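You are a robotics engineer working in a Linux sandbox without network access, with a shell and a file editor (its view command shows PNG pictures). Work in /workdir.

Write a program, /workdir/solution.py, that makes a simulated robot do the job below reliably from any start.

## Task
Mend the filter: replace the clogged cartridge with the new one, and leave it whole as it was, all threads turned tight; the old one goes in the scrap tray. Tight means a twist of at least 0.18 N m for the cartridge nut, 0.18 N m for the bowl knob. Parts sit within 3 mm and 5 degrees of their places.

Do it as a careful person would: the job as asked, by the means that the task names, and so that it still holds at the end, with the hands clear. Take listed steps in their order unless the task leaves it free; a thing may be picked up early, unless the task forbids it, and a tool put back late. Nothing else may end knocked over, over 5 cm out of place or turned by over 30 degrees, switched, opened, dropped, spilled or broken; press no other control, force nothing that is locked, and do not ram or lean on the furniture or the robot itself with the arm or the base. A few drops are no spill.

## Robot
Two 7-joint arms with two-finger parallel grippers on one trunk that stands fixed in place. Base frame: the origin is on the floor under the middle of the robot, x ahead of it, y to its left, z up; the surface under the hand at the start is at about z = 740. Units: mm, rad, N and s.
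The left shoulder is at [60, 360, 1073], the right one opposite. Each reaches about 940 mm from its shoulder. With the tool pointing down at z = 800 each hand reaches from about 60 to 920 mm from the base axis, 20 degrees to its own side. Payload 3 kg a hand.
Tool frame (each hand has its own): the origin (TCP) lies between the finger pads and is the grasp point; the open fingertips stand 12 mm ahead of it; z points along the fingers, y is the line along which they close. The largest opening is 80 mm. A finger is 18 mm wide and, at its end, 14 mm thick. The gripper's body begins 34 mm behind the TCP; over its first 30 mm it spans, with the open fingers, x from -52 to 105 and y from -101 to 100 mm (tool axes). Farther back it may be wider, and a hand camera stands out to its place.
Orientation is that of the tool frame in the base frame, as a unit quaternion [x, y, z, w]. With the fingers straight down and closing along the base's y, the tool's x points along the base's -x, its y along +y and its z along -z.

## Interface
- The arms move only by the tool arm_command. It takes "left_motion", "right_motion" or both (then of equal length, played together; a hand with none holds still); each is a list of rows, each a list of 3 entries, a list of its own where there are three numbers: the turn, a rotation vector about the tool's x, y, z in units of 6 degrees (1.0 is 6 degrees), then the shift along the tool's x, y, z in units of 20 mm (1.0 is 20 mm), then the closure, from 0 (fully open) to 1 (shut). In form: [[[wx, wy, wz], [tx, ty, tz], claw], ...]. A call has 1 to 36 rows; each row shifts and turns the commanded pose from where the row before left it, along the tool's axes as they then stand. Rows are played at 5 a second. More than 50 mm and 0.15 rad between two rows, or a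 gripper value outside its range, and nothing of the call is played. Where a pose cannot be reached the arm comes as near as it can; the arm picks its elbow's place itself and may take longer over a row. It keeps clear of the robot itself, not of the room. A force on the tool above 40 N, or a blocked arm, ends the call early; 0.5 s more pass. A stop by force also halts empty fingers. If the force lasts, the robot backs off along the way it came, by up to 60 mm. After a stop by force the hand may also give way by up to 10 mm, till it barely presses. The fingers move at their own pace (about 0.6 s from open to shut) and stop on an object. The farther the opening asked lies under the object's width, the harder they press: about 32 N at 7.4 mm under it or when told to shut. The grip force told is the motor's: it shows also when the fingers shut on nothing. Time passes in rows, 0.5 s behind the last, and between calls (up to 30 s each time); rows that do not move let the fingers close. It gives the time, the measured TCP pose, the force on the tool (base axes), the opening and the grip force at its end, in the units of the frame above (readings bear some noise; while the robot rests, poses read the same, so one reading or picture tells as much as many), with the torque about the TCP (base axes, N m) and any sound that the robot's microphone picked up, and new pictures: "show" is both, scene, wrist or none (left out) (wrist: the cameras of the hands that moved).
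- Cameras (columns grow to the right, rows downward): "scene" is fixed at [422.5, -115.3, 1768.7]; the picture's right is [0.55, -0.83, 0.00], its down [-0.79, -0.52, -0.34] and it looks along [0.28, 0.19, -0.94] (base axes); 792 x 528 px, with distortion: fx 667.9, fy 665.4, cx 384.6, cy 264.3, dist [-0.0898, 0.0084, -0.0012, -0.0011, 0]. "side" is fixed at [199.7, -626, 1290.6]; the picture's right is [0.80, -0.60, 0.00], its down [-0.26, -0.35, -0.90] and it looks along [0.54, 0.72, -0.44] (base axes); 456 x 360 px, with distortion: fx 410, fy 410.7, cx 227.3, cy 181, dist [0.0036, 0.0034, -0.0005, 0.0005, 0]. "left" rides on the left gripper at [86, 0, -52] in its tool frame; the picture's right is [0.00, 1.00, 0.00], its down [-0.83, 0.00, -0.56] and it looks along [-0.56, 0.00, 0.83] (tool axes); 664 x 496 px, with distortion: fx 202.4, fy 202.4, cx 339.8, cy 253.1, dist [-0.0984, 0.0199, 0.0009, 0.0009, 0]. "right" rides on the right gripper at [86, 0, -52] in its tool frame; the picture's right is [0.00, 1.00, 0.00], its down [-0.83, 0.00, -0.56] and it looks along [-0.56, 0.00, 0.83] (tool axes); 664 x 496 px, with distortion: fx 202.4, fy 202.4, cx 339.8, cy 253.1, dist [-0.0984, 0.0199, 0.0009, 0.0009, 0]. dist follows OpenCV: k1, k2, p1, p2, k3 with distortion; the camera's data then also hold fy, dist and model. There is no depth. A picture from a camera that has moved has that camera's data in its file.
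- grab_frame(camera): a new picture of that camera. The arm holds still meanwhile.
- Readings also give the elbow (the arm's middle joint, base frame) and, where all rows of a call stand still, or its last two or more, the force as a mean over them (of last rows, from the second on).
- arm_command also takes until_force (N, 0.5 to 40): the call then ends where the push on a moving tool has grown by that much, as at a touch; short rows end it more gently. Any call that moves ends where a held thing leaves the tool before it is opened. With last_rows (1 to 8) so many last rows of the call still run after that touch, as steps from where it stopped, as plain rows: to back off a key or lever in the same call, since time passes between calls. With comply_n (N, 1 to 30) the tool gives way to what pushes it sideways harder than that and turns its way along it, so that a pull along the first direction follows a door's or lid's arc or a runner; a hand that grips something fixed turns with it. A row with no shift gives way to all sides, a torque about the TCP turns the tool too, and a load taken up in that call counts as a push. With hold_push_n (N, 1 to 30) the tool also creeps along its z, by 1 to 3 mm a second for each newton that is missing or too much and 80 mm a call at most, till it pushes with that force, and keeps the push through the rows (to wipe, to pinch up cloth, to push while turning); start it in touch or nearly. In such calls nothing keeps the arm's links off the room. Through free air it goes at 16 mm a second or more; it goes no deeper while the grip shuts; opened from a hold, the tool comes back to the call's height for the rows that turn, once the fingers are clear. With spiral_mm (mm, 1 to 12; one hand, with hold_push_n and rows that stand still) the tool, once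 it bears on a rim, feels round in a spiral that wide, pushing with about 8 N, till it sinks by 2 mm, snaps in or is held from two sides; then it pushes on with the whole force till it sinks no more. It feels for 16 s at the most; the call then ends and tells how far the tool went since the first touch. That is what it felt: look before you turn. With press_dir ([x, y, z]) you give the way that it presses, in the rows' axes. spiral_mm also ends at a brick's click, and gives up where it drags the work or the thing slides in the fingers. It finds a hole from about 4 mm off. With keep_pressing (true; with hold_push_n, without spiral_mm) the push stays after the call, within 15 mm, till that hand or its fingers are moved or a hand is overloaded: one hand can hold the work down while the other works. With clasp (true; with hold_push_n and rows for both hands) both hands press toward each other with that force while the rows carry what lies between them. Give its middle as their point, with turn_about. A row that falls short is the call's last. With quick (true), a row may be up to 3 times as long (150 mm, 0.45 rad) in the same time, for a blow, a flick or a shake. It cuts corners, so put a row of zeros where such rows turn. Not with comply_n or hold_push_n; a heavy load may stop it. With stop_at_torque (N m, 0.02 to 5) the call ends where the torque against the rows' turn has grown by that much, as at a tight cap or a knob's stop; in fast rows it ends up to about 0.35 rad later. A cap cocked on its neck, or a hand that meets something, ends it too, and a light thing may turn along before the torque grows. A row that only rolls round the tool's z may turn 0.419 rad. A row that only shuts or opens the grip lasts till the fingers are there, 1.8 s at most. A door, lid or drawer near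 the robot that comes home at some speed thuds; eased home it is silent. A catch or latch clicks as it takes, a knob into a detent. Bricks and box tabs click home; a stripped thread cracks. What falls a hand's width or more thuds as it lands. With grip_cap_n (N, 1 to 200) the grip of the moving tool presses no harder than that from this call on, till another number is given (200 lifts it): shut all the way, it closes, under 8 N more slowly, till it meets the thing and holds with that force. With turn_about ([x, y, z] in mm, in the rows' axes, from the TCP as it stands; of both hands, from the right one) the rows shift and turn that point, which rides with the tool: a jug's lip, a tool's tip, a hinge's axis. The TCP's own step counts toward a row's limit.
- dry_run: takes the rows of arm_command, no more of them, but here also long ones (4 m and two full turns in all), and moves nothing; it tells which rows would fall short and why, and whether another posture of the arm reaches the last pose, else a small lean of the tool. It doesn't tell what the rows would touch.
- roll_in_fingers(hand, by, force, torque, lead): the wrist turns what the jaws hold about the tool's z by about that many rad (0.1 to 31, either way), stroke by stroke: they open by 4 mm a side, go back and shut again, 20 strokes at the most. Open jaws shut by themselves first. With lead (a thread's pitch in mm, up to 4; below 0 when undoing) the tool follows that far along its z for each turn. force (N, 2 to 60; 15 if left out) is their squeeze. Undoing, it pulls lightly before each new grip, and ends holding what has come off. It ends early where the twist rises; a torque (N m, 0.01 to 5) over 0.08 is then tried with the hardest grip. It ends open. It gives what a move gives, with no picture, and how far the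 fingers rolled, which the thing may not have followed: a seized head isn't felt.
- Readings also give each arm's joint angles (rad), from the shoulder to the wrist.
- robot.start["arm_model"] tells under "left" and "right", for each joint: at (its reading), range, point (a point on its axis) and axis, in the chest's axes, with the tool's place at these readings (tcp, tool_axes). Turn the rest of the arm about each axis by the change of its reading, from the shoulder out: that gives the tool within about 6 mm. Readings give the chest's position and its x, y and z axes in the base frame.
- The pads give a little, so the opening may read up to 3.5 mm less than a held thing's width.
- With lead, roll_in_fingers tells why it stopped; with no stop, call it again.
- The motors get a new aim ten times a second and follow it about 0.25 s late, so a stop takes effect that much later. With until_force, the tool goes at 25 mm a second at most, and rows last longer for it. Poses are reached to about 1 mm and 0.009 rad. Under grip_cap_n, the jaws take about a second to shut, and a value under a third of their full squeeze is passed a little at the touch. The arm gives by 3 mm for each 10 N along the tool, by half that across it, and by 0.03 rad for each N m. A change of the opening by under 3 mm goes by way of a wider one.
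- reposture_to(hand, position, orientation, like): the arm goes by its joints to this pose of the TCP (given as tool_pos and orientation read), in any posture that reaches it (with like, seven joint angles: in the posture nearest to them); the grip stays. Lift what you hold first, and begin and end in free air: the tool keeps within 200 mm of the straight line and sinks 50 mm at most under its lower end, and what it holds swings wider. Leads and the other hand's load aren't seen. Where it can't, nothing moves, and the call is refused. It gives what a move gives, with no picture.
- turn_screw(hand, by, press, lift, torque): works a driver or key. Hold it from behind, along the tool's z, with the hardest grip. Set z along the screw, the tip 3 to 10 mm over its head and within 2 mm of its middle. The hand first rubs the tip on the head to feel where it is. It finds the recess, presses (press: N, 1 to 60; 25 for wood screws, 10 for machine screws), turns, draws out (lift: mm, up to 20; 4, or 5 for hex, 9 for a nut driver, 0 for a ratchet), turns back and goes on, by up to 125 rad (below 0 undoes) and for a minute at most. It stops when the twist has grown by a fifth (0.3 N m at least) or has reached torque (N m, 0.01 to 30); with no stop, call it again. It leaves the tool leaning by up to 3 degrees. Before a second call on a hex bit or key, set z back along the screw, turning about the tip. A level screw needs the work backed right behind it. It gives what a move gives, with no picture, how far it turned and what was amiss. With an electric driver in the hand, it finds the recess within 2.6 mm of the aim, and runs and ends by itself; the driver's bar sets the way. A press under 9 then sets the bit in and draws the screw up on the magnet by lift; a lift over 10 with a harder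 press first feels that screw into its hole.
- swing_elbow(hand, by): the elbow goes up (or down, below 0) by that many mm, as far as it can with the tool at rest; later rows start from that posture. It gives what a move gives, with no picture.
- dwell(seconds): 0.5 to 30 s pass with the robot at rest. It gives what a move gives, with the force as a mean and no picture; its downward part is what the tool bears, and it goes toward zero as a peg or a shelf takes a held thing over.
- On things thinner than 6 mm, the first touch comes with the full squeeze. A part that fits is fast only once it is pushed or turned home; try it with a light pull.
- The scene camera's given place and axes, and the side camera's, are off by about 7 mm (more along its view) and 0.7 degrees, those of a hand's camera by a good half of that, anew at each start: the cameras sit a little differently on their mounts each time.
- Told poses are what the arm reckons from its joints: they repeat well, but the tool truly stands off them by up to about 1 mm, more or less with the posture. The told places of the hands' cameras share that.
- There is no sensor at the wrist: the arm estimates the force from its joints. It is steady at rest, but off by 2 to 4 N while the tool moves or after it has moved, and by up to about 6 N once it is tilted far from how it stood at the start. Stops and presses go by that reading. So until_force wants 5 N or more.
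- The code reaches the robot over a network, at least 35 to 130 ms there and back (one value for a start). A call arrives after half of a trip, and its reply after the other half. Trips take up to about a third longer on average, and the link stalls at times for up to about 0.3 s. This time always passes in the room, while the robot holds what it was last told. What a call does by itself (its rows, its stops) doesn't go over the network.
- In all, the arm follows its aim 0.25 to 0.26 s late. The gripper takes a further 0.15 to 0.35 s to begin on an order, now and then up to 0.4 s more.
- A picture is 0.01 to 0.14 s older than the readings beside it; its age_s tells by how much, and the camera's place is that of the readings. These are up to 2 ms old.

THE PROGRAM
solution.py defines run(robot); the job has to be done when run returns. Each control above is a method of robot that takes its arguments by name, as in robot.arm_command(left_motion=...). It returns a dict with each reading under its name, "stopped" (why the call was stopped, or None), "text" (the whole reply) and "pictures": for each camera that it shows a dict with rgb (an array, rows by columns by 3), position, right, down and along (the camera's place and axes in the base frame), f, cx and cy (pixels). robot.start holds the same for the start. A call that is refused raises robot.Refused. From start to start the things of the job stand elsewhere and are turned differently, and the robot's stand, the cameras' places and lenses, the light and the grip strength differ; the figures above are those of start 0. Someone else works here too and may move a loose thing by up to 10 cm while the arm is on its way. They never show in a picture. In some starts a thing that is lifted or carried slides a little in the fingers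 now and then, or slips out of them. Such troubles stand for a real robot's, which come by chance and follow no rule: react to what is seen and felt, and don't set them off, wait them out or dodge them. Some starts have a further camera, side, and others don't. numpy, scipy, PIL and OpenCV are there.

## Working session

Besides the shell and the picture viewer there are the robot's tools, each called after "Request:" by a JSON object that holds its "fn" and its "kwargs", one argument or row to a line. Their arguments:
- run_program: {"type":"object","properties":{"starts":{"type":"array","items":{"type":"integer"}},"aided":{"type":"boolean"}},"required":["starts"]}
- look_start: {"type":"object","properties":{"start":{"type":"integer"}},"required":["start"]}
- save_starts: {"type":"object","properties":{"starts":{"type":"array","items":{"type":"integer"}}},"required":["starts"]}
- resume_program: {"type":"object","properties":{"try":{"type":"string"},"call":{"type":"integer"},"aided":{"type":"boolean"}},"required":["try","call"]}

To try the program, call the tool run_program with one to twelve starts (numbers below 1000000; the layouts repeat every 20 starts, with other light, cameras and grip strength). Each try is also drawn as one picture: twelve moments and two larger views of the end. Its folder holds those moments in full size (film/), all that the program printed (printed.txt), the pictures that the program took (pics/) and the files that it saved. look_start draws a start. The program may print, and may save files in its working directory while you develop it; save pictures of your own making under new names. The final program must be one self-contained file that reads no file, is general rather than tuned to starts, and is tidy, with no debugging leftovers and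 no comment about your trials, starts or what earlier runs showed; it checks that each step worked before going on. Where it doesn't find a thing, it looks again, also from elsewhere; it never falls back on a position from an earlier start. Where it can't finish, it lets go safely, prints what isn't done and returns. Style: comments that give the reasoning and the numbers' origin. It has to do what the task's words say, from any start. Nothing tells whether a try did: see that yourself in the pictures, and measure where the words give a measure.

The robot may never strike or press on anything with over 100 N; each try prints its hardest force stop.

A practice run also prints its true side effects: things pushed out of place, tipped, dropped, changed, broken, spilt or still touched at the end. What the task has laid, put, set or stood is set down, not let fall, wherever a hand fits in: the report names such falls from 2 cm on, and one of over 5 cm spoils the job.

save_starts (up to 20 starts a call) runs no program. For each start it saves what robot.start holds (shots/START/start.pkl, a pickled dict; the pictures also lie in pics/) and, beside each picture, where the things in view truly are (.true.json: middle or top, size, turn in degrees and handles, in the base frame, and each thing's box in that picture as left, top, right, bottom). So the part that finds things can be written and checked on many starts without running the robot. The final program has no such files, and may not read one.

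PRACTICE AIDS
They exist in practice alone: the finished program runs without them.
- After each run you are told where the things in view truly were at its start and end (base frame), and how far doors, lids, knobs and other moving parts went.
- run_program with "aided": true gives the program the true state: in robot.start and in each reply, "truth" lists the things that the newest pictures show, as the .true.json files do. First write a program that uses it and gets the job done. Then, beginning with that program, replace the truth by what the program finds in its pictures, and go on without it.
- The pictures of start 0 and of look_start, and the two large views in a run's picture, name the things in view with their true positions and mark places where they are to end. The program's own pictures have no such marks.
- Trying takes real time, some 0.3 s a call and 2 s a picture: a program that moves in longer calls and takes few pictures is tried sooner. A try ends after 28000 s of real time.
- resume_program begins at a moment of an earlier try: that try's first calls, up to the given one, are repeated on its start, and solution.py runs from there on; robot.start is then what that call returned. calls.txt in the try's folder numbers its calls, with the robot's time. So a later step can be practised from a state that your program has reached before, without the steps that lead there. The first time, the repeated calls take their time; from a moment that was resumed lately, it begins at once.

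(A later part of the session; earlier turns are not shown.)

Request:
{"fn": "run_program", "kwargs": {
  "starts": [113,33,117,120,121,122,123,124,125,126,127,130]
}}

```text
start 113: the program ran to its end; ended at 628 s after 290 calls; force stops 0; side effects: none; picture: runs/020_start113/film.png
truly, at the start (base frame, mm): new cartridge middle [462.0, -31.0, 766.0], turned 83.0 degrees; filter bowl middle [550.0, -80.0, 818.0], turned -90.0 degrees; cartridge nut middle [550.0, -80.0, 830.0], turned -90.0 degrees; bowl knob middle [550.0, -80.0, 879.0], turned -90.0 degrees; clogged cartridge middle [550.0, -80.0, 796.0], turned -90.0 degrees; scrap tray top [555.0, -360.0, 744.0], turned -90.0 degrees; scrap tray middle [555.0, -360.0, 757.0], turned -90.0 degrees
truly, at the end (base frame, mm): new cartridge middle [462.0, -27.0, 766.0], turned 79.0 degrees; filter bowl middle [298.0, 498.0, 783.0], turned 84.0 degrees; cartridge nut middle [550.0, -80.0, 830.0], turned -90.0 degrees; bowl knob middle [434.0, -237.0, 753.0], turned 91.0 degrees; clogged cartridge middle [550.0, -80.0, 796.0], turned -90.0 degrees; scrap tray top [555.0, -360.0, 744.0], turned -90.0 degrees; scrap tray middle [555.0, -360.0, 757.0], turned -90.0 degrees
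0.2 q [0.6, 0.9, -0.4] el [103, -223, 1367] 
280 [612.0] arm_ [1] r p [514.0, -360.8, 972.0] yl -0.00 0.006 F [1.5, 1.8, 0.8] Mz 0.12 op 63.7 0.1 q [0.6, 0.9, -0.4] el [105, -225, 1367] 
281 grab_frame ['right']
   ## tray [ 554. -361.] [ 555. -362.]
   ## spot filter bowl ([550.0, -80.0, 766.0], 0.21, 0) ([560.0, -76.0, 796.0], 0.19, 28) ([519.0, -147.0, 740.0], 0.46, 0) (False, 0.0, 0)
   ## stance right filter bowl 0.03 0 0.03 17.02
283 [616.3] arm_ [8] r p [519.2, -146.9, 916.7] yl 0.03 0.006 F [1.6, -0.1, -1.0] Mz 0.11 op 63.7 0.1 q [0.7, 0.8, -0.1] el [103, -170, 1335] 
284 [617.7] arm_ [4] r p [518.3, -147.1, 875.6] yl 0.03 -0.002 F [1.0, 0.8, 0.2] Mz 0.18 op 63.7 0.2 q [0.8, 0.8, -0.2] el [119, -154, 1320] 
285 grab_frame ['right']
   ## spot filter bowl ([550.0, -80.0, 769.0], 0.29, 0) ([548.0, -86.0, 796.0], 0.3, 28) ([499.0, -118.0, 740.0], 0.35, 0) (False, 0.0, 0)
Trouble: the filter bowl is nowhere to be seen
Giving up: 8 tries with the filter bowl have failed.  Not done: take off the filter bowl, take off the cartridge nut, scrap the clogged cartridge, put on the new cartridge, put on the cartridge nut, put on the filter bowl, put on the bowl knob
286 [619.6] arm_ [1] l p [360.5, 319.5, 1039.9] yl 0.00 0.002 F [-0.5, -0.1, -0.5] Mz 0.18 op 80.0 0.1 q [0.0, 1.1, 0.1] el [-102, 369, 1356] 
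287 [621.0] arm_ [1] r p [518.3, -146.8, 875.7] yl 0.03 -0.002 F [1.2, 0.7, 0.6] Mz 0.04 op 79.7 0.1 q [0.8, 0.8, -0.2] el [118, -154, 1320] 
288 [623.4] arm_ [9] r p [518.3, -146.1, 972.7] yl 0.03 -0.004 F [0.8, 1.4, -1.6] Mz -0.06 op 79.7 0.1 q [0.6, 0.9, -0.0] el [79, -189, 1350] 
289 [626.6] repo ['right', [500.0, -320.0, 1040.0], [0, 1, 0, 0], [0, -0.3, 0, 2.4, 0, 1, 0]] r p [500.0, -320.2, 1040.2] yl -0.00 -0.002 F [0.8, 0.4, 0.4] Mz 0.3 op 79.7 0.0 q [0.0, 1.0, 0.1] el [51, -355, 1399] 
290 [628.2] arm_ [5] r p [359.3, -320.3, 1039.6] yl -0.00 -0.004 F [2.5, 1.3, 0.0] Mz 0.03 op 79.7 0.1 q [0.1, 1.1, 0.1] el [-105, -365, 1355] 








































 cpu 102 | filter bowl slip | filter bowl is nowhere to be seen | filter bowl is nowhere to be seen | filter bowl is nowhere to be seen | filter bowl is nowhere to be seen | filter bowl is nowhere to be seen | filter bowl is nowhere to be seen | filter bowl is nowhere to be seen | Giving up: 8 tries with filter bowl have failed.  Not done: take off filter bowl, take off cartridge nut, scrap clogged cartridge, put on new cartridge, put on cartridge nut, put on filter bowl, put on bowl knob

start 33: the program ran to its end; ended at 1617 s after 495 calls; force stops 2, the hardest at 40 N; side effects: none; picture: runs/020_start33/film.png
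truly, at the start (base frame, mm): new cartridge middle [462.0, -32.0, 766.0], turned 83.0 degrees; filter bowl middle [550.0, -80.0, 818.0], turned -90.0 degrees; cartridge nut middle [550.0, -80.0, 830.0], turned -90.0 degrees; bowl knob middle [550.0, -80.0, 879.0], turned -90.0 degrees; clogged cartridge middle [550.0, -80.0, 796.0], turned -90.0 degrees; scrap tray top [555.0, -360.0, 744.0], turned -90.0 degrees; scrap tray middle [555.0, -360.0, 757.0], turned -90.0 degrees
truly, at the end (base frame, mm): new cartridge middle [550.0, -79.0, 796.0], turned 91.0 degrees; filter bowl middle [550.0, -79.0, 818.0], turned -90.0 degrees; cartridge nut middle [550.0, -80.0, 830.0], turned 146.0 degrees; bowl knob middle [550.0, -80.0, 879.0], turned -121.0 degrees; clogged cartridge middle [557.0, -358.0, 770.0], turned -119.0 degrees; scrap tray top [555.0, -360.0, 744.0], turned -90.0 degrees; scrap tray middle [555.0, -360.0, 757.0], turned -90.0 degrees
rdest at 40 N
484 [1603.8] arm_ [1] r p [550.0, -81.0, 885.5] yl 0.32 0.003 F [-0.7, 0.9, 0.2] Mz 0.03 op 59.2 0.1 q [0.0, 0.7, 0.2] el [211, -267, 1347] stops so far: 2, the hardest at 40 N
485 [1604.6] arm_ [1] r p [550.4, -80.3, 885.1] yl 0.28 0.002 F [1.4, 0.9, 0.2] Mz -0.08 op 59.2 0.0 q [0.0, 0.7, 0.2] el [211, -266, 1347] stops so far: 2, the hardest at 40 N
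486 [1606.0] arm_ [1] r p [550.4, -80.3, 885.1] yl 0.28 0.002 F [3.7, 0.1, -0.8] Mz -0.12 op 32.9 25.5 q [0.0, 0.7, 0.2] el [211, -266, 1347] stops so far: 2, the hardest at 40 N
487 [1606.8] arm_ [1] r p [550.4, -80.3, 885.2] yl 0.25 0.002 F [-0.3, -0.5, 1.2] Mz 0.54 op 32.9 25.0 q [0.0, 0.7, 0.2] el [211, -265, 1347] stops so far: 2, the hardest at 40 N
488 [1607.6] arm_ [1] r p [550.4, -80.3, 885.2] yl 0.21 0.002 F [-1.0, 0.3, 0.5] Mz 0.26 op 32.9 25.2 q [0.0, 0.7, 0.3] el [210, -265, 1347] stops so far: 2, the hardest at 40 N
   ## twists bowl knob -0.0 [0.   0.   0.54 0.26]
489 [1608.8] arm_ [1] r p [550.4, -80.3, 885.2] yl 0.19 0.002 F [0.1, 0.1, -0.1] Mz -0.06 op 58.8 0.1 q [0.0, 0.7, 0.3] el [210, -265, 1347] stops so far: 2, the hardest at 40 N
490 [1610.0] arm_ [3] r p [550.1, -80.5, 914.5] yl 0.19 0.000 F [1.1, 0.9, 1.1] Mz -0.23 op 58.8 0.0 q [0.0, 0.7, 0.3] el [197, -274, 1357] stops so far: 2, the hardest at 40 N
Done: the new cartridge is in, the filter is closed and tight, the old one is in the tray.
491 [1610.8] arm_ [1] l p [360.1, 319.9, 1039.6] yl 0.00 0.002 F [0.1, -0.6, -0.1] Mz 0.0 op 79.9 0.1 q [0.0, 1.1, 0.1] el [-102, 367, 1356] stops so far: 2, the hardest at 40 N
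492 [1611.9] arm_ [1] r p [550.0, -80.6, 914.3] yl 0.19 -0.003 F [1.8, 0.3, 2.3] Mz -0.06 op 79.9 0.0 q [0.0, 0.7, 0.3] el [197, -274, 1357] stops so far: 2, the hardest at 40 N
493 [1613.5] arm_ [5] r p [549.4, -80.4, 971.6] yl 0.19 -0.002 F [2.2, 2.3, 0.6] Mz -0.09 op 79.9 0.0 q [0.0, 0.8, 0.3] el [174, -290, 1371] stops so far: 2, the hardest at 40 N
494 [1615.4] repo ['right', [500.0, -320.0, 1040.0], [0, 1, 0, 0], [0, -0.3, 0, 2.4, 0, 1, 0]] r p [500.1, -320.3, 1040.3] yl 0.00 0.002 F [0.2, 1.1, 0.8] Mz -0.12 op 79.9 0.2 q [0.0, 1.0, 0.1] el [52, -357, 1399] stops so far: 2, the hardest at 40 N
495 [1617.0] arm_ [5] r p [360.2, -319.3, 1038.6] yl 0.00 -0.004 F [1.9, 0.5, -0.5] Mz 0.06 op 79.9 0.1 q [0.0, 1.1, 0.1] el [-103, -367, 1356] stops so far: 2, the hardest at 40 N








































 cpu 81 | cartridge nut did not go down to its seat | cartridge nut does not get tight | DONE

start 117: the program ran to its end; ended at 1327 s after 393 calls; force stops 0; side effects: none; picture: runs/020_start117/film.png
truly, at the start (base frame, mm): new cartridge middle [738.0, 132.0, 766.0], turned 106.0 degrees; filter bowl middle [700.0, 20.0, 818.0], turned -90.0 degrees; cartridge nut middle [700.0, 20.0, 830.0], turned -90.0 degrees; bowl knob middle [700.0, 20.0, 879.0], turned -90.0 degrees; clogged cartridge middle [700.0, 20.0, 796.0], turned -90.0 degrees; scrap tray top [705.0, -260.0, 744.0], turned -90.0 degrees; scrap tray middle [705.0, -260.0, 757.0], turned -90.0 degrees
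truly, at the end (base frame, mm): new cartridge middle [700.0, 21.0, 796.0], turned -144.0 degrees; filter bowl middle [701.0, 21.0, 818.0], turned -90.0 degrees; cartridge nut middle [700.0, 20.0, 830.0], turned -14.0 degrees; bowl knob middle [700.0, 20.0, 879.0], turned -127.0 degrees; clogged cartridge middle [703.0, -258.0, 770.0], turned -111.0 degrees; scrap tray top [705.0, -260.0, 744.0], turned -90.0 degrees
, 1.6, 0.2] Mz 0.04 op 58.9 0.0 q [-0.1, 1.0, 0.1] el [316, -227, 1226] 
379 [1309.8] arm_ [1] r p [700.7, 20.1, 884.8] yl 0.46 0.004 F [-0.1, 1.6, 0.0] Mz 0.01 op 58.9 0.1 q [-0.1, 1.0, 0.1] el [316, -227, 1226] 
380 [1310.6] arm_ [1] r p [700.8, 19.8, 884.6] yl 0.41 -0.002 F [-1.0, 1.1, -0.1] Mz 0.03 op 58.9 0.0 q [-0.1, 1.0, 0.2] el [315, -226, 1227] 
381 [1311.5] arm_ [1] r p [700.9, 20.0, 885.0] yl 0.38 -0.002 F [-1.0, 0.8, 0.6] Mz 0.02 op 58.9 0.1 q [-0.1, 1.0, 0.2] el [315, -225, 1227] 
382 [1312.3] arm_ [1] r p [701.0, 19.8, 885.0] yl 0.34 -0.002 F [-0.4, 0.8, -0.2] Mz 0.01 op 58.9 0.1 q [-0.1, 1.0, 0.2] el [314, -225, 1227] 
383 [1313.2] arm_ [1] r p [700.9, 19.9, 885.0] yl 0.30 -0.002 F [0.1, 1.1, 0.1] Mz 0.01 op 58.9 0.1 q [-0.1, 1.0, 0.3] el [314, -224, 1227] 
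384 [1314.6] arm_ [1] r p [700.8, 20.5, 885.1] yl 0.30 -0.002 F [1.4, 2.8, 0.3] Mz -0.09 op 32.8 39.4 q [-0.1, 1.0, 0.3] el [314, -224, 1227] 
385 [1315.5] arm_ [1] r p [700.8, 20.4, 885.1] yl 0.27 0.004 F [0.1, -0.2, 0.1] Mz 0.34 op 32.8 39.0 q [-0.1, 1.0, 0.3] el [314, -223, 1226] 
386 [1316.3] arm_ [1] r p [700.9, 20.4, 885.1] yl 0.23 0.004 F [0.2, 1.1, -0.2] Mz 0.44 op 32.8 39.0 q [-0.1, 1.0, 0.3] el [314, -222, 1226] 
   ## twists bowl knob 0.02 [0.   0.   0.32 0.42]
387 [1317.6] arm_ [1] r p [700.8, 20.5, 885.1] yl 0.22 0.004 F [-1.0, 1.3, -0.1] Mz 0.04 op 58.8 0.0 q [-0.1, 1.0, 0.4] el [313, -222, 1226] 
388 [1318.9] arm_ [3] r p [700.5, 20.3, 914.2] yl 0.22 0.002 F [1.1, 1.5, -1.4] Mz 0.02 op 58.8 0.0 q [-0.1, 1.1, 0.4] el [308, -225, 1237] 
Done: the new cartridge is in, the filter is closed and tight, the old one is in the tray.
389 [1319.7] arm_ [1] l p [360.4, 319.0, 1039.5] yl 0.01 0.004 F [0.7, -0.4, 1.3] Mz -0.12 op 79.9 0.0 q [0.0, 1.1, 0.1] el [-101, 366, 1357] 
390 [1321.0] arm_ [1] r p [700.4, 20.3, 913.9] yl 0.22 0.004 F [1.0, 1.5, -1.0] Mz 0.0 op 79.8 0.1 q [-0.1, 1.1, 0.4] el [308, -225, 1237] 
391 [1322.7] arm_ [5] r p [701.2, 20.0, 972.2] yl 0.22 0.004 F [-0.3, 0.2, -1.0] Mz 0.07 op 79.8 0.2 q [-0.1, 1.2, 0.3] el [299, -230, 1253] 
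392 [1325.6] repo ['right', [500.0, -320.0, 1040.0], [0, 1, 0, 0], [0, -0.3, 0, 2.4, 0, 1, 0]] r p [499.5, -320.6, 1039.4] yl -0.00 -0.004 F [0.2, 0.4, 0.2] Mz -0.05 op 79.8 0.1 q [0.0, 1.0, 0.1] el [51, -359, 1399] 
393 [1327.3] arm_ [5] r p [360.5, -319.4, 1040.4] yl -0.00 -0.002 F [-1.1, 1.4, -0.3] Mz -0.09 op 79.8 0.0 q [0.0, 1.1, 0.1] el [-103, -367, 1356] 








































 cpu 71 | cartridge nut slip | DONE

start 120: the program ran to its end; ended at 1301 s after 377 calls; force stops 0; side effects: none; picture: runs/020_start120/film.png
truly, at the start (base frame, mm): new cartridge middle [702.0, 300.0, 766.0], turned 88.0 degrees; filter bowl middle [700.0, 20.0, 818.0], turned -90.0 degrees; cartridge nut middle [700.0, 20.0, 830.0], turned -90.0 degrees; bowl knob middle [700.0, 20.0, 879.0], turned -90.0 degrees; clogged cartridge middle [700.0, 20.0, 796.0], turned -90.0 degrees; scrap tray top [705.0, -260.0, 744.0], turned -90.0 degrees; scrap tray middle [705.0, -260.0, 757.0], turned -90.0 degrees
truly, at the end (base frame, mm): new cartridge middle [700.0, 21.0, 796.0], turned 96.0 degrees; filter bowl middle [699.0, 20.0, 818.0], turned -90.0 degrees; cartridge nut middle [700.0, 20.0, 830.0], turned 55.0 degrees; bowl knob middle [700.0, 20.0, 879.0], turned -125.0 degrees; clogged cartridge middle [706.0, -257.0, 770.0], turned -110.0 degrees; scrap tray top [705.0, -260.0, 744.0], turned -90.0 degrees
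9 32.5 q [-0.1, 1.0, 0.3] el [312, -222, 1229] hardest press of base, trunk or arm so far: 36 N | stops so far: 5
369 [1290.2] arm_ [1] r p [699.5, 20.1, 884.9] yl 0.19 0.002 F [1.4, -1.3, 0.2] Mz 0.16 op 32.9 32.0 q [-0.1, 1.0, 0.4] el [312, -222, 1227] hardest press of base, trunk or arm so far: 36 N | stops so far: 5
370 [1291.0] arm_ [1] r p [699.4, 20.0, 884.9] yl 0.15 -0.000 F [0.5, 3.4, -0.3] Mz 0.3 op 32.9 32.3 q [-0.1, 1.0, 0.4] el [312, -221, 1228] hardest press of base, trunk or arm so far: 36 N | stops so far: 5
   ## twists bowl knob -0.1 [0.   0.   0.16 0.36 0.26 0.4 ]
371 [1292.2] arm_ [1] r p [699.5, 20.0, 884.9] yl 0.13 -0.000 F [0.4, 0.8, 0.0] Mz 0.26 op 58.8 0.0 q [-0.1, 1.0, 0.4] el [312, -221, 1228] hardest press of base, trunk or arm so far: 36 N | stops so far: 5
372 [1293.4] arm_ [3] r p [700.2, 20.1, 913.6] yl 0.13 -0.000 F [-1.7, -0.4, -1.5] Mz -0.05 op 58.8 0.1 q [-0.1, 1.1, 0.4] el [307, -223, 1238] hardest press of base, trunk or arm so far: 36 N | stops so far: 5
Done: the new cartridge is in, the filter is closed and tight, the old one is in the tray.
373 [1294.1] arm_ [1] l p [360.8, 319.8, 1039.6] yl -0.00 -0.002 F [0.3, 0.0, 1.3] Mz 0.03 op 80.1 0.1 q [0.0, 1.1, 0.1] el [-102, 366, 1356] hardest press of base, trunk or arm so far: 36 N | stops so far: 5
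374 [1295.3] arm_ [1] r p [699.8, 20.1, 914.1] yl 0.13 -0.000 F [-1.7, -1.0, -0.1] Mz -0.06 op 79.8 0.0 q [-0.1, 1.1, 0.4] el [306, -224, 1238] hardest press of base, trunk or arm so far: 36 N | stops so far: 5
375 [1296.9] arm_ [5] r p [699.6, 20.2, 972.2] yl 0.13 -0.000 F [-0.3, 1.0, 0.2] Mz -0.25 op 79.8 0.0 q [-0.1, 1.2, 0.4] el [297, -229, 1256] hardest press of base, trunk or arm so far: 36 N | stops so far: 5
376 [1299.6] repo ['right', [500.0, -320.0, 1040.0], [0, 1, 0, 0], [0, -0.3, 0, 2.4, 0, 1, 0]] r p [499.6, -320.9, 1040.4] yl 0.00 -0.000 F [-0.4, 0.3, 0.3] Mz 0.01 op 79.8 0.1 q [0.0, 1.0, 0.1] el [51, -358, 1399] hardest press of base, trunk or arm so far: 36 N | stops so far: 5
377 [1301.2] arm_ [5] r p [360.4, -318.7, 1038.9] yl -0.01 -0.000 F [-0.2, 1.6, -0.1] Mz -0.04 op 79.8 0.1 q [0.0, 1.1, 0.1] el [-102, -369, 1356] hardest press of base, trunk or arm so far: 36 N | stops so far: 5








































 cpu 93 | clogged cartridge slip | new cartridge slip | left hand was stopped on its way | left hand was stopped on its way | left hand was stopped on its way | left hand was stopped on its way | left hand was stopped on its way | DONE

start 121: the program ran to its end; ended at 1317 s after 345 calls; force stops 0; side effects: none; picture: runs/020_start121/film.png
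truly, at the start (base frame, mm): new cartridge middle [595.0, 28.0, 766.0], turned -88.0 degrees; filter bowl middle [650.0, -80.0, 818.0], turned -90.0 degrees; cartridge nut middle [650.0, -80.0, 830.0], turned -90.0 degrees; bowl knob middle [650.0, -80.0, 879.0], turned -90.0 degrees; clogged cartridge middle [650.0, -80.0, 796.0], turned -90.0 degrees; scrap tray top [655.0, -360.0, 744.0], turned -90.0 degrees; scrap tray middle [655.0, -360.0, 757.0], turned -90.0 degrees
truly, at the end (base frame, mm): new cartridge middle [650.0, -80.0, 796.0], turned -87.0 degrees; filter bowl middle [651.0, -80.0, 818.0], turned -95.0 degrees; cartridge nut middle [650.0, -80.0, 830.0], turned -127.0 degrees; bowl knob middle [650.0, -80.0, 879.0], turned -122.0 degrees; clogged cartridge middle [655.0, -357.0, 770.0], turned -115.0 degrees; scrap tray top [655.0, -360.0, 744.0], turned -90.0 degrees; scrap tray middle [655.0, -360.0, 757.0], turned -90.0 degrees
 el [277, -272, 1301] 
331 [1301.5] arm_ [1] r p [650.6, -79.8, 884.6] yl 0.20 0.003 F [0.8, 3.7, 2.7] Mz 0.03 op 33.0 37.7 q [-0.1, 0.8, 0.3] el [277, -272, 1301] 
332 [1302.3] arm_ [1] r p [650.7, -79.8, 884.7] yl 0.18 -0.000 F [-0.9, 3.8, 2.0] Mz 0.33 op 32.7 37.7 q [-0.1, 0.8, 0.3] el [277, -272, 1301] 
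333 [1303.1] arm_ [1] r p [650.7, -79.8, 884.7] yl 0.13 -0.000 F [-1.5, 3.3, 1.8] Mz 0.26 op 32.7 38.0 q [-0.1, 0.8, 0.4] el [276, -271, 1301] 
334 [1304.0] arm_ [1] r p [650.7, -79.9, 884.7] yl 0.10 -0.000 F [0.6, 4.6, 1.1] Mz 0.12 op 32.7 38.0 q [-0.1, 0.8, 0.4] el [276, -271, 1301] 
335 [1304.8] arm_ [1] r p [650.7, -79.9, 884.8] yl 0.06 0.002 F [-3.7, 3.0, 1.3] Mz 0.23 op 32.7 38.4 q [-0.1, 0.8, 0.4] el [276, -270, 1301] 
336 [1305.6] arm_ [1] r p [650.7, -79.9, 884.8] yl 0.02 0.002 F [-3.3, 3.1, 0.1] Mz 0.29 op 32.7 37.6 q [-0.1, 0.8, 0.5] el [275, -269, 1301] 
337 [1306.5] arm_ [1] r p [650.7, -79.9, 884.8] yl -0.02 0.002 F [-3.0, 2.5, -0.3] Mz 0.53 op 32.7 37.5 q [-0.0, 0.8, 0.5] el [275, -268, 1301] 
338 [1307.3] arm_ [1] r p [650.7, -79.9, 884.9] yl -0.06 0.000 F [-2.8, 1.3, -0.3] Mz 0.41 op 32.7 38.1 q [-0.0, 0.8, 0.5] el [274, -267, 1301] 
   ## twists bowl knob 0.09 [0.   0.   0.24 0.17 0.03 0.14 0.2  0.44 0.32]
339 [1308.7] arm_ [1] r p [651.0, -80.8, 884.9] yl -0.08 0.000 F [-1.4, -0.3, -1.1] Mz 0.01 op 58.8 0.1 q [-0.0, 0.8, 0.5] el [274, -267, 1301] 
340 [1309.9] arm_ [3] r p [651.1, -80.7, 914.3] yl -0.08 -0.002 F [-0.4, -0.4, 0.0] Mz 0.0 op 58.8 0.0 q [-0.0, 0.8, 0.5] el [264, -272, 1312] 
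Done: the new cartridge is in, the filter is closed and tight, the old one is in the tray.
341 [1310.8] arm_ [1] l p [360.3, 319.3, 1039.3] yl -0.00 -0.000 F [1.6, -0.1, 0.3] Mz 0.08 op 80.1 0.0 q [0.0, 1.1, 0.1] el [-102, 368, 1356] 
342 [1312.0] arm_ [1] r p [651.0, -80.7, 913.9] yl -0.08 0.000 F [-0.3, 0.0, 0.0] Mz 0.03 op 79.8 0.1 q [-0.0, 0.8, 0.5] el [264, -271, 1312] 
343 [1313.6] arm_ [5] r p [650.5, -81.2, 971.6] yl -0.08 -0.002 F [-0.8, -0.5, -0.7] Mz -0.03 op 79.8 0.1 q [-0.0, 1.0, 0.5] el [246, -279, 1329] 
344 [1315.6] repo ['right', [500.0, -320.0, 1040.0], [0, 1, 0, 0], [0, -0.3, 0, 2.4, 0, 1, 0]] r p [499.8, -320.4, 1039.3] yl -0.01 -0.006 F [0.1, -0.1, -0.4] Mz -0.07 op 79.8 0.1 q [0.0, 1.0, 0.1] el [51, -357, 1399] 
345 [1317.2] arm_ [5] r p [360.5, -320.7, 1040.9] yl 0.00 0.004 F [0.4, -0.2, 0.2] Mz 0.13 op 79.8 0.1 q [0.0, 1.1, 0.1] el [-103, -368, 1356] 








































 cpu 97 | new cartridge slip | DONE

start 122: the program ran to its end; ended at 1170 s after 366 calls; force stops 0; side effects: none; picture: runs/020_start122/film.png
truly, at the start (base frame, mm): new cartridge middle [699.0, 123.0, 766.0], turned -84.0 degrees; filter bowl middle [650.0, -80.0, 818.0], turned -90.0 degrees; cartridge nut middle [650.0, -80.0, 830.0], turned -90.0 degrees; bowl knob middle [650.0, -80.0, 879.0], turned -90.0 degrees; clogged cartridge middle [650.0, -80.0, 796.0], turned -90.0 degrees; scrap tray top [655.0, -360.0, 744.0], turned -90.0 degrees; scrap tray middle [655.0, -360.0, 757.0], turned -90.0 degrees
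truly, at the end (base frame, mm): new cartridge middle [650.0, -79.0, 796.0], turned -84.0 degrees; filter bowl middle [651.0, -80.0, 818.0], turned -90.0 degrees; cartridge nut middle [650.0, -80.0, 830.0], turned -125.0 degrees; bowl knob middle [650.0, -80.0, 879.0], turned -125.0 degrees; clogged cartridge middle [656.0, -359.0, 770.0], turned -115.0 degrees; scrap tray top [655.0, -360.0, 744.0], turned -90.0 degrees; scrap tray middle [655.0, -360.0, 757.0], turned -90.0 degrees
0.1 q [-0.1, 0.8, 0.1] el [279, -278, 1301] 
352 [1155.4] arm_ [1] r p [649.9, -79.7, 885.3] yl 0.36 -0.000 F [-0.6, 1.7, -0.5] Mz 0.07 op 59.0 0.0 q [-0.1, 0.8, 0.1] el [279, -277, 1301] 
353 [1156.2] arm_ [1] r p [649.9, -79.7, 885.3] yl 0.33 -0.000 F [0.0, 1.2, -0.2] Mz 0.1 op 59.0 0.1 q [-0.1, 0.8, 0.2] el [278, -276, 1301] 
354 [1156.9] arm_ [1] r p [649.9, -79.8, 885.3] yl 0.29 -0.000 F [0.3, 1.6, 0.2] Mz 0.2 op 59.0 0.1 q [-0.1, 0.8, 0.2] el [278, -276, 1301] 
355 [1157.6] arm_ [1] r p [649.9, -79.8, 885.3] yl 0.24 -0.000 F [-0.3, 1.3, 0.4] Mz 0.17 op 59.0 0.0 q [-0.1, 0.8, 0.3] el [277, -275, 1301] 
356 [1158.4] arm_ [1] r p [649.9, -79.9, 885.3] yl 0.21 -0.000 F [-0.2, 0.8, 0.4] Mz 0.17 op 59.0 0.0 q [-0.1, 0.8, 0.3] el [277, -274, 1301] 
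357 [1159.7] arm_ [1] r p [649.8, -79.7, 885.3] yl 0.21 -0.000 F [-0.3, 1.6, 0.9] Mz 0.2 op 32.8 40.3 q [-0.1, 0.8, 0.3] el [277, -274, 1301] 
358 [1160.5] arm_ [1] r p [649.8, -79.7, 885.3] yl 0.18 -0.000 F [0.0, 0.5, 0.6] Mz 0.49 op 32.8 40.1 q [-0.1, 0.8, 0.3] el [277, -273, 1302] 
359 [1161.3] arm_ [1] r p [649.7, -79.7, 885.3] yl 0.14 -0.000 F [0.7, 2.2, 0.2] Mz 0.62 op 32.8 40.5 q [-0.1, 0.8, 0.4] el [276, -273, 1302] 
   ## twists bowl knob 0.14 [0.   0.   0.36 0.48]
360 [1162.5] arm_ [1] r p [649.7, -79.7, 885.3] yl 0.13 -0.000 F [0.4, 1.2, -0.4] Mz 0.06 op 58.8 0.1 q [-0.1, 0.8, 0.4] el [276, -272, 1302] 
361 [1163.6] arm_ [3] r p [649.7, -79.7, 914.0] yl 0.13 -0.002 F [0.3, 0.3, -0.3] Mz -0.02 op 58.8 0.0 q [-0.1, 0.8, 0.4] el [266, -276, 1312] 
Done: the new cartridge is in, the filter is closed and tight, the old one is in the tray.
362 [1164.4] arm_ [1] l p [360.8, 319.1, 1039.1] yl -0.00 0.004 F [0.5, 0.5, 0.4] Mz -0.06 op 80.0 0.0 q [0.0, 1.1, 0.1] el [-101, 369, 1357] 
363 [1165.5] arm_ [1] r p [649.6, -79.7, 913.8] yl 0.13 -0.000 F [0.2, 0.5, -0.5] Mz 0.01 op 79.8 0.1 q [-0.1, 0.8, 0.4] el [266, -276, 1312] 
364 [1167.0] arm_ [5] r p [650.3, -79.7, 971.8] yl 0.13 -0.000 F [-0.5, 1.4, 0.0] Mz -0.14 op 79.8 0.1 q [-0.1, 1.0, 0.4] el [248, -283, 1329] 
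365 [1168.9] repo ['right', [500.0, -320.0, 1040.0], [0, 1, 0, 0], [0, -0.3, 0, 2.4, 0, 1, 0]] r p [499.9, -320.1, 1040.0] yl -0.00 -0.006 F [-0.1, 1.5, 1.3] Mz 0.08 op 79.8 0.1 q [0.0, 1.0, 0.1] el [51, -357, 1399] 
366 [1170.5] arm_ [5] r p [359.9, -320.0, 1040.5] yl -0.00 0.004 F [0.7, 0.6, -0.5] Mz 0.01 op 79.8 0.0 q [0.0, 1.1, 0.1] el [-103, -368, 1356] 








































 cpu 71 | new cartridge is not where it stood | DONE

start 123: the program ran to its end; ended at 1298 s after 359 calls; force stops 0; side effects: none; picture: runs/020_start123/film.png
truly, at the start (base frame, mm): new cartridge middle [677.0, 25.0, 766.0], turned 155.0 degrees; filter bowl middle [650.0, -80.0, 818.0], turned -90.0 degrees; cartridge nut middle [650.0, -80.0, 830.0], turned -90.0 degrees; bowl knob middle [650.0, -80.0, 879.0], turned -90.0 degrees; clogged cartridge middle [650.0, -80.0, 796.0], turned -90.0 degrees; scrap tray top [655.0, -360.0, 744.0], turned -90.0 degrees; scrap tray middle [655.0, -360.0, 757.0], turned -90.0 degrees
truly, at the end (base frame, mm): new cartridge middle [650.0, -79.0, 796.0], turned 72.0 degrees; filter bowl middle [649.0, -79.0, 818.0], turned -95.0 degrees; cartridge nut middle [650.0, -80.0, 830.0], turned -70.0 degrees; bowl knob middle [650.0, -80.0, 879.0], turned -125.0 degrees; clogged cartridge middle [655.0, -359.0, 770.0], turned -115.0 degrees; scrap tray top [655.0, -360.0, 744.0], turned -90.0 degrees; scrap tray middle [655.0, -360.0, 757.0], turned -90.0 degrees
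, 1301] 
345 [1282.6] arm_ [1] r p [649.8, -79.8, 885.0] yl 0.28 -0.000 F [0.3, 0.0, 0.2] Mz 0.02 op 59.1 0.1 q [-0.1, 0.8, 0.2] el [278, -275, 1301] 
346 [1283.4] arm_ [1] r p [649.8, -79.8, 885.0] yl 0.24 -0.000 F [0.4, -1.0, 0.0] Mz 0.01 op 59.1 0.1 q [-0.1, 0.8, 0.3] el [277, -274, 1301] 
347 [1284.2] arm_ [1] r p [649.8, -79.8, 885.0] yl 0.20 -0.000 F [1.0, -0.4, -0.3] Mz 0.0 op 59.1 0.2 q [-0.1, 0.8, 0.3] el [277, -274, 1301] 
348 [1285.3] arm_ [1] r p [649.9, -80.3, 885.1] yl 0.20 -0.002 F [2.3, 0.1, -0.3] Mz 0.01 op 32.7 36.0 q [-0.1, 0.8, 0.3] el [277, -274, 1301] 
349 [1286.1] arm_ [1] r p [649.9, -80.3, 885.1] yl 0.17 -0.000 F [1.8, -2.6, -0.6] Mz 0.14 op 32.7 35.6 q [-0.1, 0.8, 0.3] el [277, -273, 1301] 
350 [1286.8] arm_ [1] r p [649.9, -80.3, 885.1] yl 0.13 -0.002 F [-0.7, -0.9, 2.0] Mz 0.15 op 32.7 36.1 q [-0.1, 0.8, 0.4] el [276, -272, 1302] 
351 [1287.6] arm_ [1] r p [649.9, -80.3, 885.1] yl 0.10 0.004 F [1.1, -2.5, 0.0] Mz 0.32 op 32.7 35.9 q [-0.1, 0.8, 0.4] el [276, -271, 1301] 
352 [1288.4] arm_ [1] r p [649.8, -80.3, 885.1] yl 0.06 0.004 F [1.7, 0.6, -0.2] Mz 0.57 op 32.7 35.7 q [-0.1, 0.8, 0.4] el [276, -271, 1301] 
   ## twists bowl knob 0.01 [0.   0.   0.12 0.14 0.3  0.55]
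353 [1289.5] arm_ [1] r p [649.9, -80.3, 885.1] yl 0.04 0.004 F [1.1, -1.0, -0.8] Mz 0.03 op 58.8 0.1 q [-0.1, 0.8, 0.4] el [276, -270, 1301] 
354 [1290.7] arm_ [3] r p [649.8, -80.0, 913.9] yl 0.04 0.004 F [0.9, -0.1, -0.3] Mz 0.1 op 58.8 0.1 q [-0.1, 0.9, 0.4] el [265, -275, 1312] 
Done: the new cartridge is in, the filter is closed and tight, the old one is in the tray.
355 [1291.4] arm_ [1] l p [359.8, 319.9, 1039.8] yl -0.00 -0.002 F [2.3, 0.2, -0.2] Mz -0.04 op 80.1 0.0 q [0.0, 1.1, 0.1] el [-103, 367, 1356] 
356 [1292.4] arm_ [1] r p [649.8, -80.0, 913.6] yl 0.04 0.004 F [0.6, 0.0, -0.2] Mz 0.11 op 79.8 0.1 q [-0.1, 0.9, 0.4] el [266, -274, 1312] 
357 [1294.0] arm_ [5] r p [649.7, -79.8, 972.0] yl 0.04 0.002 F [1.8, 0.5, 0.2] Mz -0.02 op 79.8 0.0 q [-0.0, 1.0, 0.4] el [247, -282, 1329] 
358 [1296.0] repo ['right', [500.0, -320.0, 1040.0], [0, 1, 0, 0], [0, -0.3, 0, 2.4, 0, 1, 0]] r p [500.1, -320.4, 1040.1] yl -0.00 0.000 F [1.2, -0.5, 0.4] Mz 0.03 op 79.8 0.0 q [0.0, 1.0, 0.1] el [51, -357, 1399] 
359 [1297.6] arm_ [5] r p [359.7, -319.3, 1039.8] yl -0.00 -0.002 F [2.1, -0.5, 0.5] Mz 0.07 op 79.8 0.0 q [0.0, 1.1, 0.1] el [-104, -368, 1355] 








































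 cpu 81 | filter bowl slip | cartridge nut slip | new cartridge slip | DONE

start 124: the program ran to its end; ended at 1209 s after 400 calls; force stops 0; side effects: none; picture: runs/020_start124/film.png
truly, at the start (base frame, mm): new cartridge middle [587.0, 195.0, 766.0], turned -139.0 degrees; filter bowl middle [600.0, -30.0, 818.0], turned -90.0 degrees; cartridge nut middle [600.0, -30.0, 830.0], turned -90.0 degrees; bowl knob middle [600.0, -30.0, 879.0], turned -90.0 degrees; clogged cartridge middle [600.0, -30.0, 796.0], turned -90.0 degrees; scrap tray top [605.0, -310.0, 744.0], turned -90.0 degrees; scrap tray middle [605.0, -310.0, 757.0], turned -90.0 degrees
truly, at the end (base frame, mm): new cartridge middle [600.0, -29.0, 796.0], turned -137.0 degrees; filter bowl middle [599.0, -30.0, 818.0], turned -90.0 degrees; cartridge nut middle [600.0, -30.0, 830.0], turned 41.0 degrees; bowl knob middle [600.0, -30.0, 879.0], turned -126.0 degrees; clogged cartridge middle [604.0, -306.0, 770.0], turned -116.0 degrees; scrap tray top [605.0, -310.0, 744.0], turned -90.0 degrees; scrap tray middle [605.0, -310.0, 757.0], turned -90.0 degrees
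0.2 q [-0.0, 0.8, 0.1] el [253, -252, 1313] 
386 [1192.2] arm_ [1] r p [599.7, -29.0, 885.4] yl 0.43 0.002 F [0.3, 0.3, 0.4] Mz 0.06 op 59.1 0.1 q [-0.0, 0.8, 0.1] el [252, -251, 1314] 
387 [1193.0] arm_ [1] r p [599.3, -28.5, 885.3] yl 0.39 0.003 F [0.5, -0.8, 0.8] Mz 0.12 op 59.1 0.1 q [-0.0, 0.8, 0.2] el [251, -249, 1314] 
388 [1193.8] arm_ [1] r p [599.6, -28.9, 885.2] yl 0.35 -0.006 F [0.2, 0.7, 1.1] Mz 0.07 op 59.1 0.1 q [-0.0, 0.8, 0.2] el [250, -249, 1314] 
389 [1194.5] arm_ [1] r p [599.6, -28.8, 885.1] yl 0.31 -0.006 F [-0.5, 0.8, 0.3] Mz 0.04 op 59.1 0.0 q [-0.0, 0.8, 0.3] el [250, -248, 1314] 
390 [1195.7] arm_ [1] r p [599.6, -29.6, 885.2] yl 0.31 -0.006 F [1.1, -2.3, 0.3] Mz 0.02 op 33.0 28.3 q [-0.0, 0.8, 0.3] el [250, -248, 1314] 
391 [1196.5] arm_ [1] r p [599.5, -29.6, 885.1] yl 0.28 0.008 F [1.2, -2.8, 1.8] Mz 0.27 op 33.0 28.3 q [-0.0, 0.8, 0.3] el [251, -248, 1313] 
392 [1197.2] arm_ [1] r p [599.7, -29.5, 885.0] yl 0.24 -0.000 F [3.0, -3.2, 0.9] Mz 0.5 op 33.0 27.6 q [-0.0, 0.8, 0.3] el [250, -247, 1314] 
393 [1198.0] arm_ [1] r p [599.9, -29.4, 884.9] yl 0.20 0.000 F [4.0, -1.9, 1.2] Mz 0.4 op 33.0 28.4 q [-0.0, 0.8, 0.4] el [250, -247, 1313] 
   ## twists bowl knob 0.07 [0.   0.   0.2  0.43 0.33]
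394 [1199.1] arm_ [1] r p [599.4, -28.5, 884.8] yl 0.19 0.000 F [0.5, 0.6, -0.8] Mz 0.16 op 58.8 0.0 q [-0.0, 0.8, 0.4] el [249, -246, 1313] 
395 [1200.3] arm_ [3] r p [599.3, -28.6, 914.2] yl 0.19 0.000 F [0.3, 1.1, -0.6] Mz -0.04 op 58.8 0.0 q [-0.0, 0.8, 0.4] el [239, -253, 1324] 
Done: the new cartridge is in, the filter is closed and tight, the old one is in the tray.
396 [1201.8] arm_ [1] l p [359.0, 320.1, 1039.3] yl 0.01 0.006 F [-1.1, -0.8, 1.5] Mz -0.18 op 80.1 0.1 q [0.0, 1.1, 0.1] el [-103, 368, 1356] 
397 [1203.0] arm_ [1] r p [599.4, -28.7, 914.2] yl 0.19 0.003 F [1.1, 0.7, -0.7] Mz 0.0 op 79.8 0.0 q [-0.0, 0.8, 0.4] el [240, -253, 1324] 
398 [1204.6] arm_ [5] r p [598.9, -28.9, 972.5] yl 0.19 -0.004 F [0.8, 1.3, -0.8] Mz -0.11 op 79.8 0.0 q [-0.0, 0.9, 0.4] el [220, -264, 1341] 
399 [1207.1] repo ['right', [500.0, -320.0, 1040.0], [0, 1, 0, 0], [0, -0.3, 0, 2.4, 0, 1, 0]] r p [500.8, -319.5, 1040.3] yl -0.00 -0.000 F [1.0, 1.0, -0.2] Mz 0.05 op 79.8 0.1 q [0.0, 1.0, 0.1] el [52, -357, 1399] 
400 [1208.9] arm_ [5] r p [359.0, -319.3, 1039.3] yl -0.00 -0.002 F [0.5, 0.0, 0.6] Mz 0.23 op 79.8 0.1 q [0.0, 1.1, 0.1] el [-104, -369, 1355] 








































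 cpu 73 | new cartridge is not where it stood | DONE

start 125: the program ran to its end; ended at 1253 s after 304 calls; force stops 0; side effects: none; picture: runs/020_start125/film.png
truly, at the start (base frame, mm): new cartridge middle [649.0, 105.0, 766.0], turned -140.0 degrees; filter bowl middle [700.0, -80.0, 818.0], turned -90.0 degrees; cartridge nut middle [700.0, -80.0, 830.0], turned -90.0 degrees; bowl knob middle [700.0, -80.0, 879.0], turned -90.0 degrees; clogged cartridge middle [700.0, -80.0, 796.0], turned -90.0 degrees; scrap tray top [705.0, -360.0, 744.0], turned -90.0 degrees; scrap tray middle [705.0, -360.0, 757.0], turned -90.0 degrees
truly, at the end (base frame, mm): new cartridge middle [699.0, -80.0, 796.0], turned -178.0 degrees; filter bowl middle [700.0, -80.0, 818.0], turned -90.0 degrees; cartridge nut middle [700.0, -80.0, 830.0], turned -121.0 degrees; bowl knob middle [700.0, -80.0, 879.0], turned -113.0 degrees; clogged cartridge middle [703.0, -357.0, 770.0], turned -114.0 degrees; scrap tray top [705.0, -360.0, 744.0], turned -90.0 degrees
1, 0.9, 0.1] el [306, -271, 1269] 
290 [1236.9] arm_ [1] r p [699.3, -79.7, 884.3] yl 0.33 -0.002 F [0.4, 0.8, 0.4] Mz 0.03 op 59.2 0.2 q [-0.1, 0.9, 0.1] el [305, -270, 1270] 
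291 [1237.7] arm_ [1] r p [699.8, -80.0, 884.6] yl 0.29 0.006 F [0.6, 0.2, -0.1] Mz 0.11 op 59.2 0.1 q [-0.1, 0.9, 0.2] el [305, -269, 1269] 
292 [1238.5] arm_ [1] r p [699.8, -79.6, 884.2] yl 0.25 -0.001 F [1.1, 0.1, 2.2] Mz -0.11 op 59.2 0.2 q [-0.1, 0.9, 0.2] el [304, -269, 1270] 
293 [1239.3] arm_ [1] r p [699.7, -80.1, 884.3] yl 0.22 0.002 F [0.4, 0.5, 0.8] Mz -0.02 op 59.2 0.1 q [-0.1, 0.9, 0.2] el [304, -268, 1269] 
294 [1240.1] arm_ [1] r p [699.6, -79.9, 884.2] yl 0.17 0.002 F [-0.2, 0.6, -0.2] Mz -0.12 op 59.2 0.1 q [-0.1, 0.9, 0.3] el [304, -267, 1269] 
295 [1241.3] arm_ [1] r p [699.6, -80.1, 884.3] yl 0.18 0.002 F [-1.6, -1.1, 1.1] Mz -0.08 op 32.8 44.1 q [-0.1, 0.9, 0.3] el [304, -267, 1269] 
296 [1242.1] arm_ [1] r p [699.6, -80.1, 884.4] yl 0.15 -0.004 F [1.4, -0.9, -0.1] Mz 0.27 op 32.8 44.2 q [-0.1, 0.9, 0.3] el [303, -266, 1270] 
297 [1242.9] arm_ [1] r p [699.6, -80.1, 884.4] yl 0.10 -0.004 F [1.2, 0.9, 3.1] Mz 0.32 op 32.8 44.3 q [-0.1, 0.9, 0.3] el [303, -265, 1270] 
   ## twists bowl knob -0.04 [0.   0.   0.31 0.36]
298 [1244.2] arm_ [1] r p [699.6, -80.1, 884.4] yl 0.09 -0.002 F [0.3, 0.3, 0.1] Mz -0.03 op 58.8 0.0 q [-0.1, 0.9, 0.4] el [302, -265, 1270] 
299 [1245.4] arm_ [3] r p [699.9, -80.2, 914.2] yl 0.09 -0.004 F [-0.1, 0.0, -0.3] Mz -0.21 op 58.8 0.1 q [-0.1, 0.9, 0.4] el [294, -268, 1281] 
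Done: the new cartridge is in, the filter is closed and tight, the old one is in the tray.
300 [1246.2] arm_ [1] l p [360.1, 318.7, 1040.1] yl -0.00 0.006 F [-0.4, -1.1, -1.5] Mz 0.36 op 80.0 0.1 q [0.0, 1.1, 0.1] el [-101, 370, 1357] 
301 [1247.2] arm_ [1] r p [699.8, -80.2, 914.0] yl 0.09 -0.002 F [1.3, 0.1, -0.4] Mz -0.2 op 79.6 0.0 q [-0.1, 0.9, 0.4] el [294, -268, 1281] 
302 [1248.8] arm_ [5] r p [699.2, -80.0, 972.7] yl 0.09 -0.004 F [-0.4, -0.5, 0.2] Mz -0.07 op 79.6 0.0 q [-0.1, 1.0, 0.3] el [279, -274, 1299] 
303 [1251.1] repo ['right', [500.0, -320.0, 1040.0], [0, 1, 0, 0], [0, -0.3, 0, 2.4, 0, 1, 0]] r p [499.2, -319.9, 1040.1] yl 0.01 -0.002 F [0.8, -0.1, -0.1] Mz 0.02 op 79.6 0.1 q [0.0, 1.0, 0.1] el [50, -356, 1399] 
304 [1252.7] arm_ [5] r p [360.3, -318.9, 1039.3] yl -0.00 -0.002 F [-0.3, 0.5, 0.8] Mz 0.06 op 79.6 0.0 q [0.1, 1.1, 0.1] el [-103, -367, 1356] 








































 cpu 58 | cartridge nut is not where it stood | DONE

start 126: the program ran to its end; ended at 1234 s after 377 calls; force stops 0; side effects: none; picture: runs/020_start126/film.png
truly, at the start (base frame, mm): new cartridge middle [820.0, 230.0, 766.0], turned -99.0 degrees; filter bowl middle [750.0, 20.0, 818.0], turned -90.0 degrees; cartridge nut middle [750.0, 20.0, 830.0], turned -90.0 degrees; bowl knob middle [750.0, 20.0, 879.0], turned -90.0 degrees; clogged cartridge middle [750.0, 20.0, 796.0], turned -90.0 degrees; scrap tray top [755.0, -260.0, 744.0], turned -90.0 degrees
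truly, at the end (base frame, mm): new cartridge middle [750.0, 21.0, 796.0], turned -100.0 degrees; filter bowl middle [751.0, 21.0, 818.0], turned -90.0 degrees; cartridge nut middle [750.0, 20.0, 830.0], turned -116.0 degrees; bowl knob middle [750.0, 20.0, 879.0], turned -122.0 degrees; clogged cartridge middle [757.0, -259.0, 770.0], turned -99.0 degrees; scrap tray top [755.0, -260.0, 744.0], turned -90.0 degrees
 Mz 0.13 op 58.9 0.1 q [-0.1, 1.2, 0.1] el [339, -215, 1162] 
363 [1216.9] arm_ [1] r p [750.4, 20.9, 884.6] yl 0.42 0.001 F [0.2, 1.0, -1.0] Mz 0.13 op 58.9 0.1 q [-0.1, 1.2, 0.1] el [339, -215, 1162] 
364 [1217.7] arm_ [1] r p [750.5, 20.3, 885.3] yl 0.38 0.000 F [0.4, 0.5, -0.4] Mz 0.15 op 58.9 0.0 q [-0.1, 1.2, 0.1] el [338, -214, 1163] 
365 [1218.5] arm_ [1] r p [750.3, 20.5, 884.9] yl 0.35 0.000 F [0.8, -0.1, -0.1] Mz 0.19 op 58.9 0.1 q [-0.1, 1.2, 0.2] el [338, -214, 1163] 
366 [1219.2] arm_ [1] r p [749.5, 21.1, 884.9] yl 0.30 0.000 F [1.1, 0.7, -0.7] Mz 0.21 op 58.9 0.1 q [-0.1, 1.2, 0.2] el [337, -213, 1164] 
367 [1220.0] arm_ [1] r p [750.0, 20.6, 884.7] yl 0.26 0.000 F [-0.4, 1.2, 0.5] Mz 0.22 op 58.9 0.1 q [-0.1, 1.2, 0.3] el [337, -213, 1163] 
368 [1221.2] arm_ [1] r p [750.0, 20.6, 884.7] yl 0.26 0.000 F [-1.3, -0.2, 1.0] Mz 0.09 op 32.8 26.7 q [-0.1, 1.2, 0.3] el [337, -213, 1163] 
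369 [1221.9] arm_ [1] r p [750.0, 20.6, 884.8] yl 0.24 0.000 F [-0.1, 0.2, 0.5] Mz 0.43 op 32.8 27.0 q [-0.1, 1.2, 0.3] el [337, -213, 1163] 
370 [1222.7] arm_ [1] r p [750.0, 20.6, 884.8] yl 0.20 -0.000 F [1.6, 2.9, -0.2] Mz 0.63 op 32.8 27.5 q [-0.1, 1.2, 0.3] el [337, -212, 1163] 
   ## twists bowl knob 0.17 [0.   0.   0.26 0.46]
371 [1223.8] arm_ [1] r p [749.9, 20.7, 884.8] yl 0.18 -0.000 F [0.0, 1.4, -0.1] Mz 0.16 op 58.9 0.0 q [-0.0, 1.2, 0.3] el [337, -212, 1163] 
372 [1225.0] arm_ [3] r p [750.2, 20.7, 914.3] yl 0.18 -0.000 F [0.5, 1.8, -1.0] Mz 0.2 op 58.9 0.1 q [-0.0, 1.2, 0.3] el [334, -213, 1173] 
Done: the new cartridge is in, the filter is closed and tight, the old one is in the tray.
373 [1226.5] arm_ [1] l p [358.9, 319.5, 1039.4] yl 0.01 0.006 F [1.0, -0.2, 1.1] Mz 0.12 op 80.0 0.0 q [0.1, 1.1, 0.1] el [-103, 364, 1356] 
374 [1227.7] arm_ [1] r p [750.2, 20.7, 914.3] yl 0.18 -0.000 F [0.5, 1.0, -0.6] Mz 0.23 op 80.0 0.1 q [-0.0, 1.2, 0.3] el [334, -213, 1173] 
375 [1229.2] arm_ [5] r p [750.0, 20.4, 971.9] yl 0.18 -0.000 F [-0.6, 0.9, -1.5] Mz 0.07 op 80.0 0.1 q [-0.0, 1.3, 0.3] el [331, -215, 1184] 
376 [1232.6] repo ['right', [500.0, -320.0, 1040.0], [0, 1, 0, 0], [0, -0.3, 0, 2.4, 0, 1, 0]] r p [499.7, -320.3, 1039.8] yl 0.00 -0.004 F [1.6, 2.1, -0.3] Mz 0.13 op 80.0 0.1 q [0.0, 1.0, 0.1] el [51, -358, 1399] 
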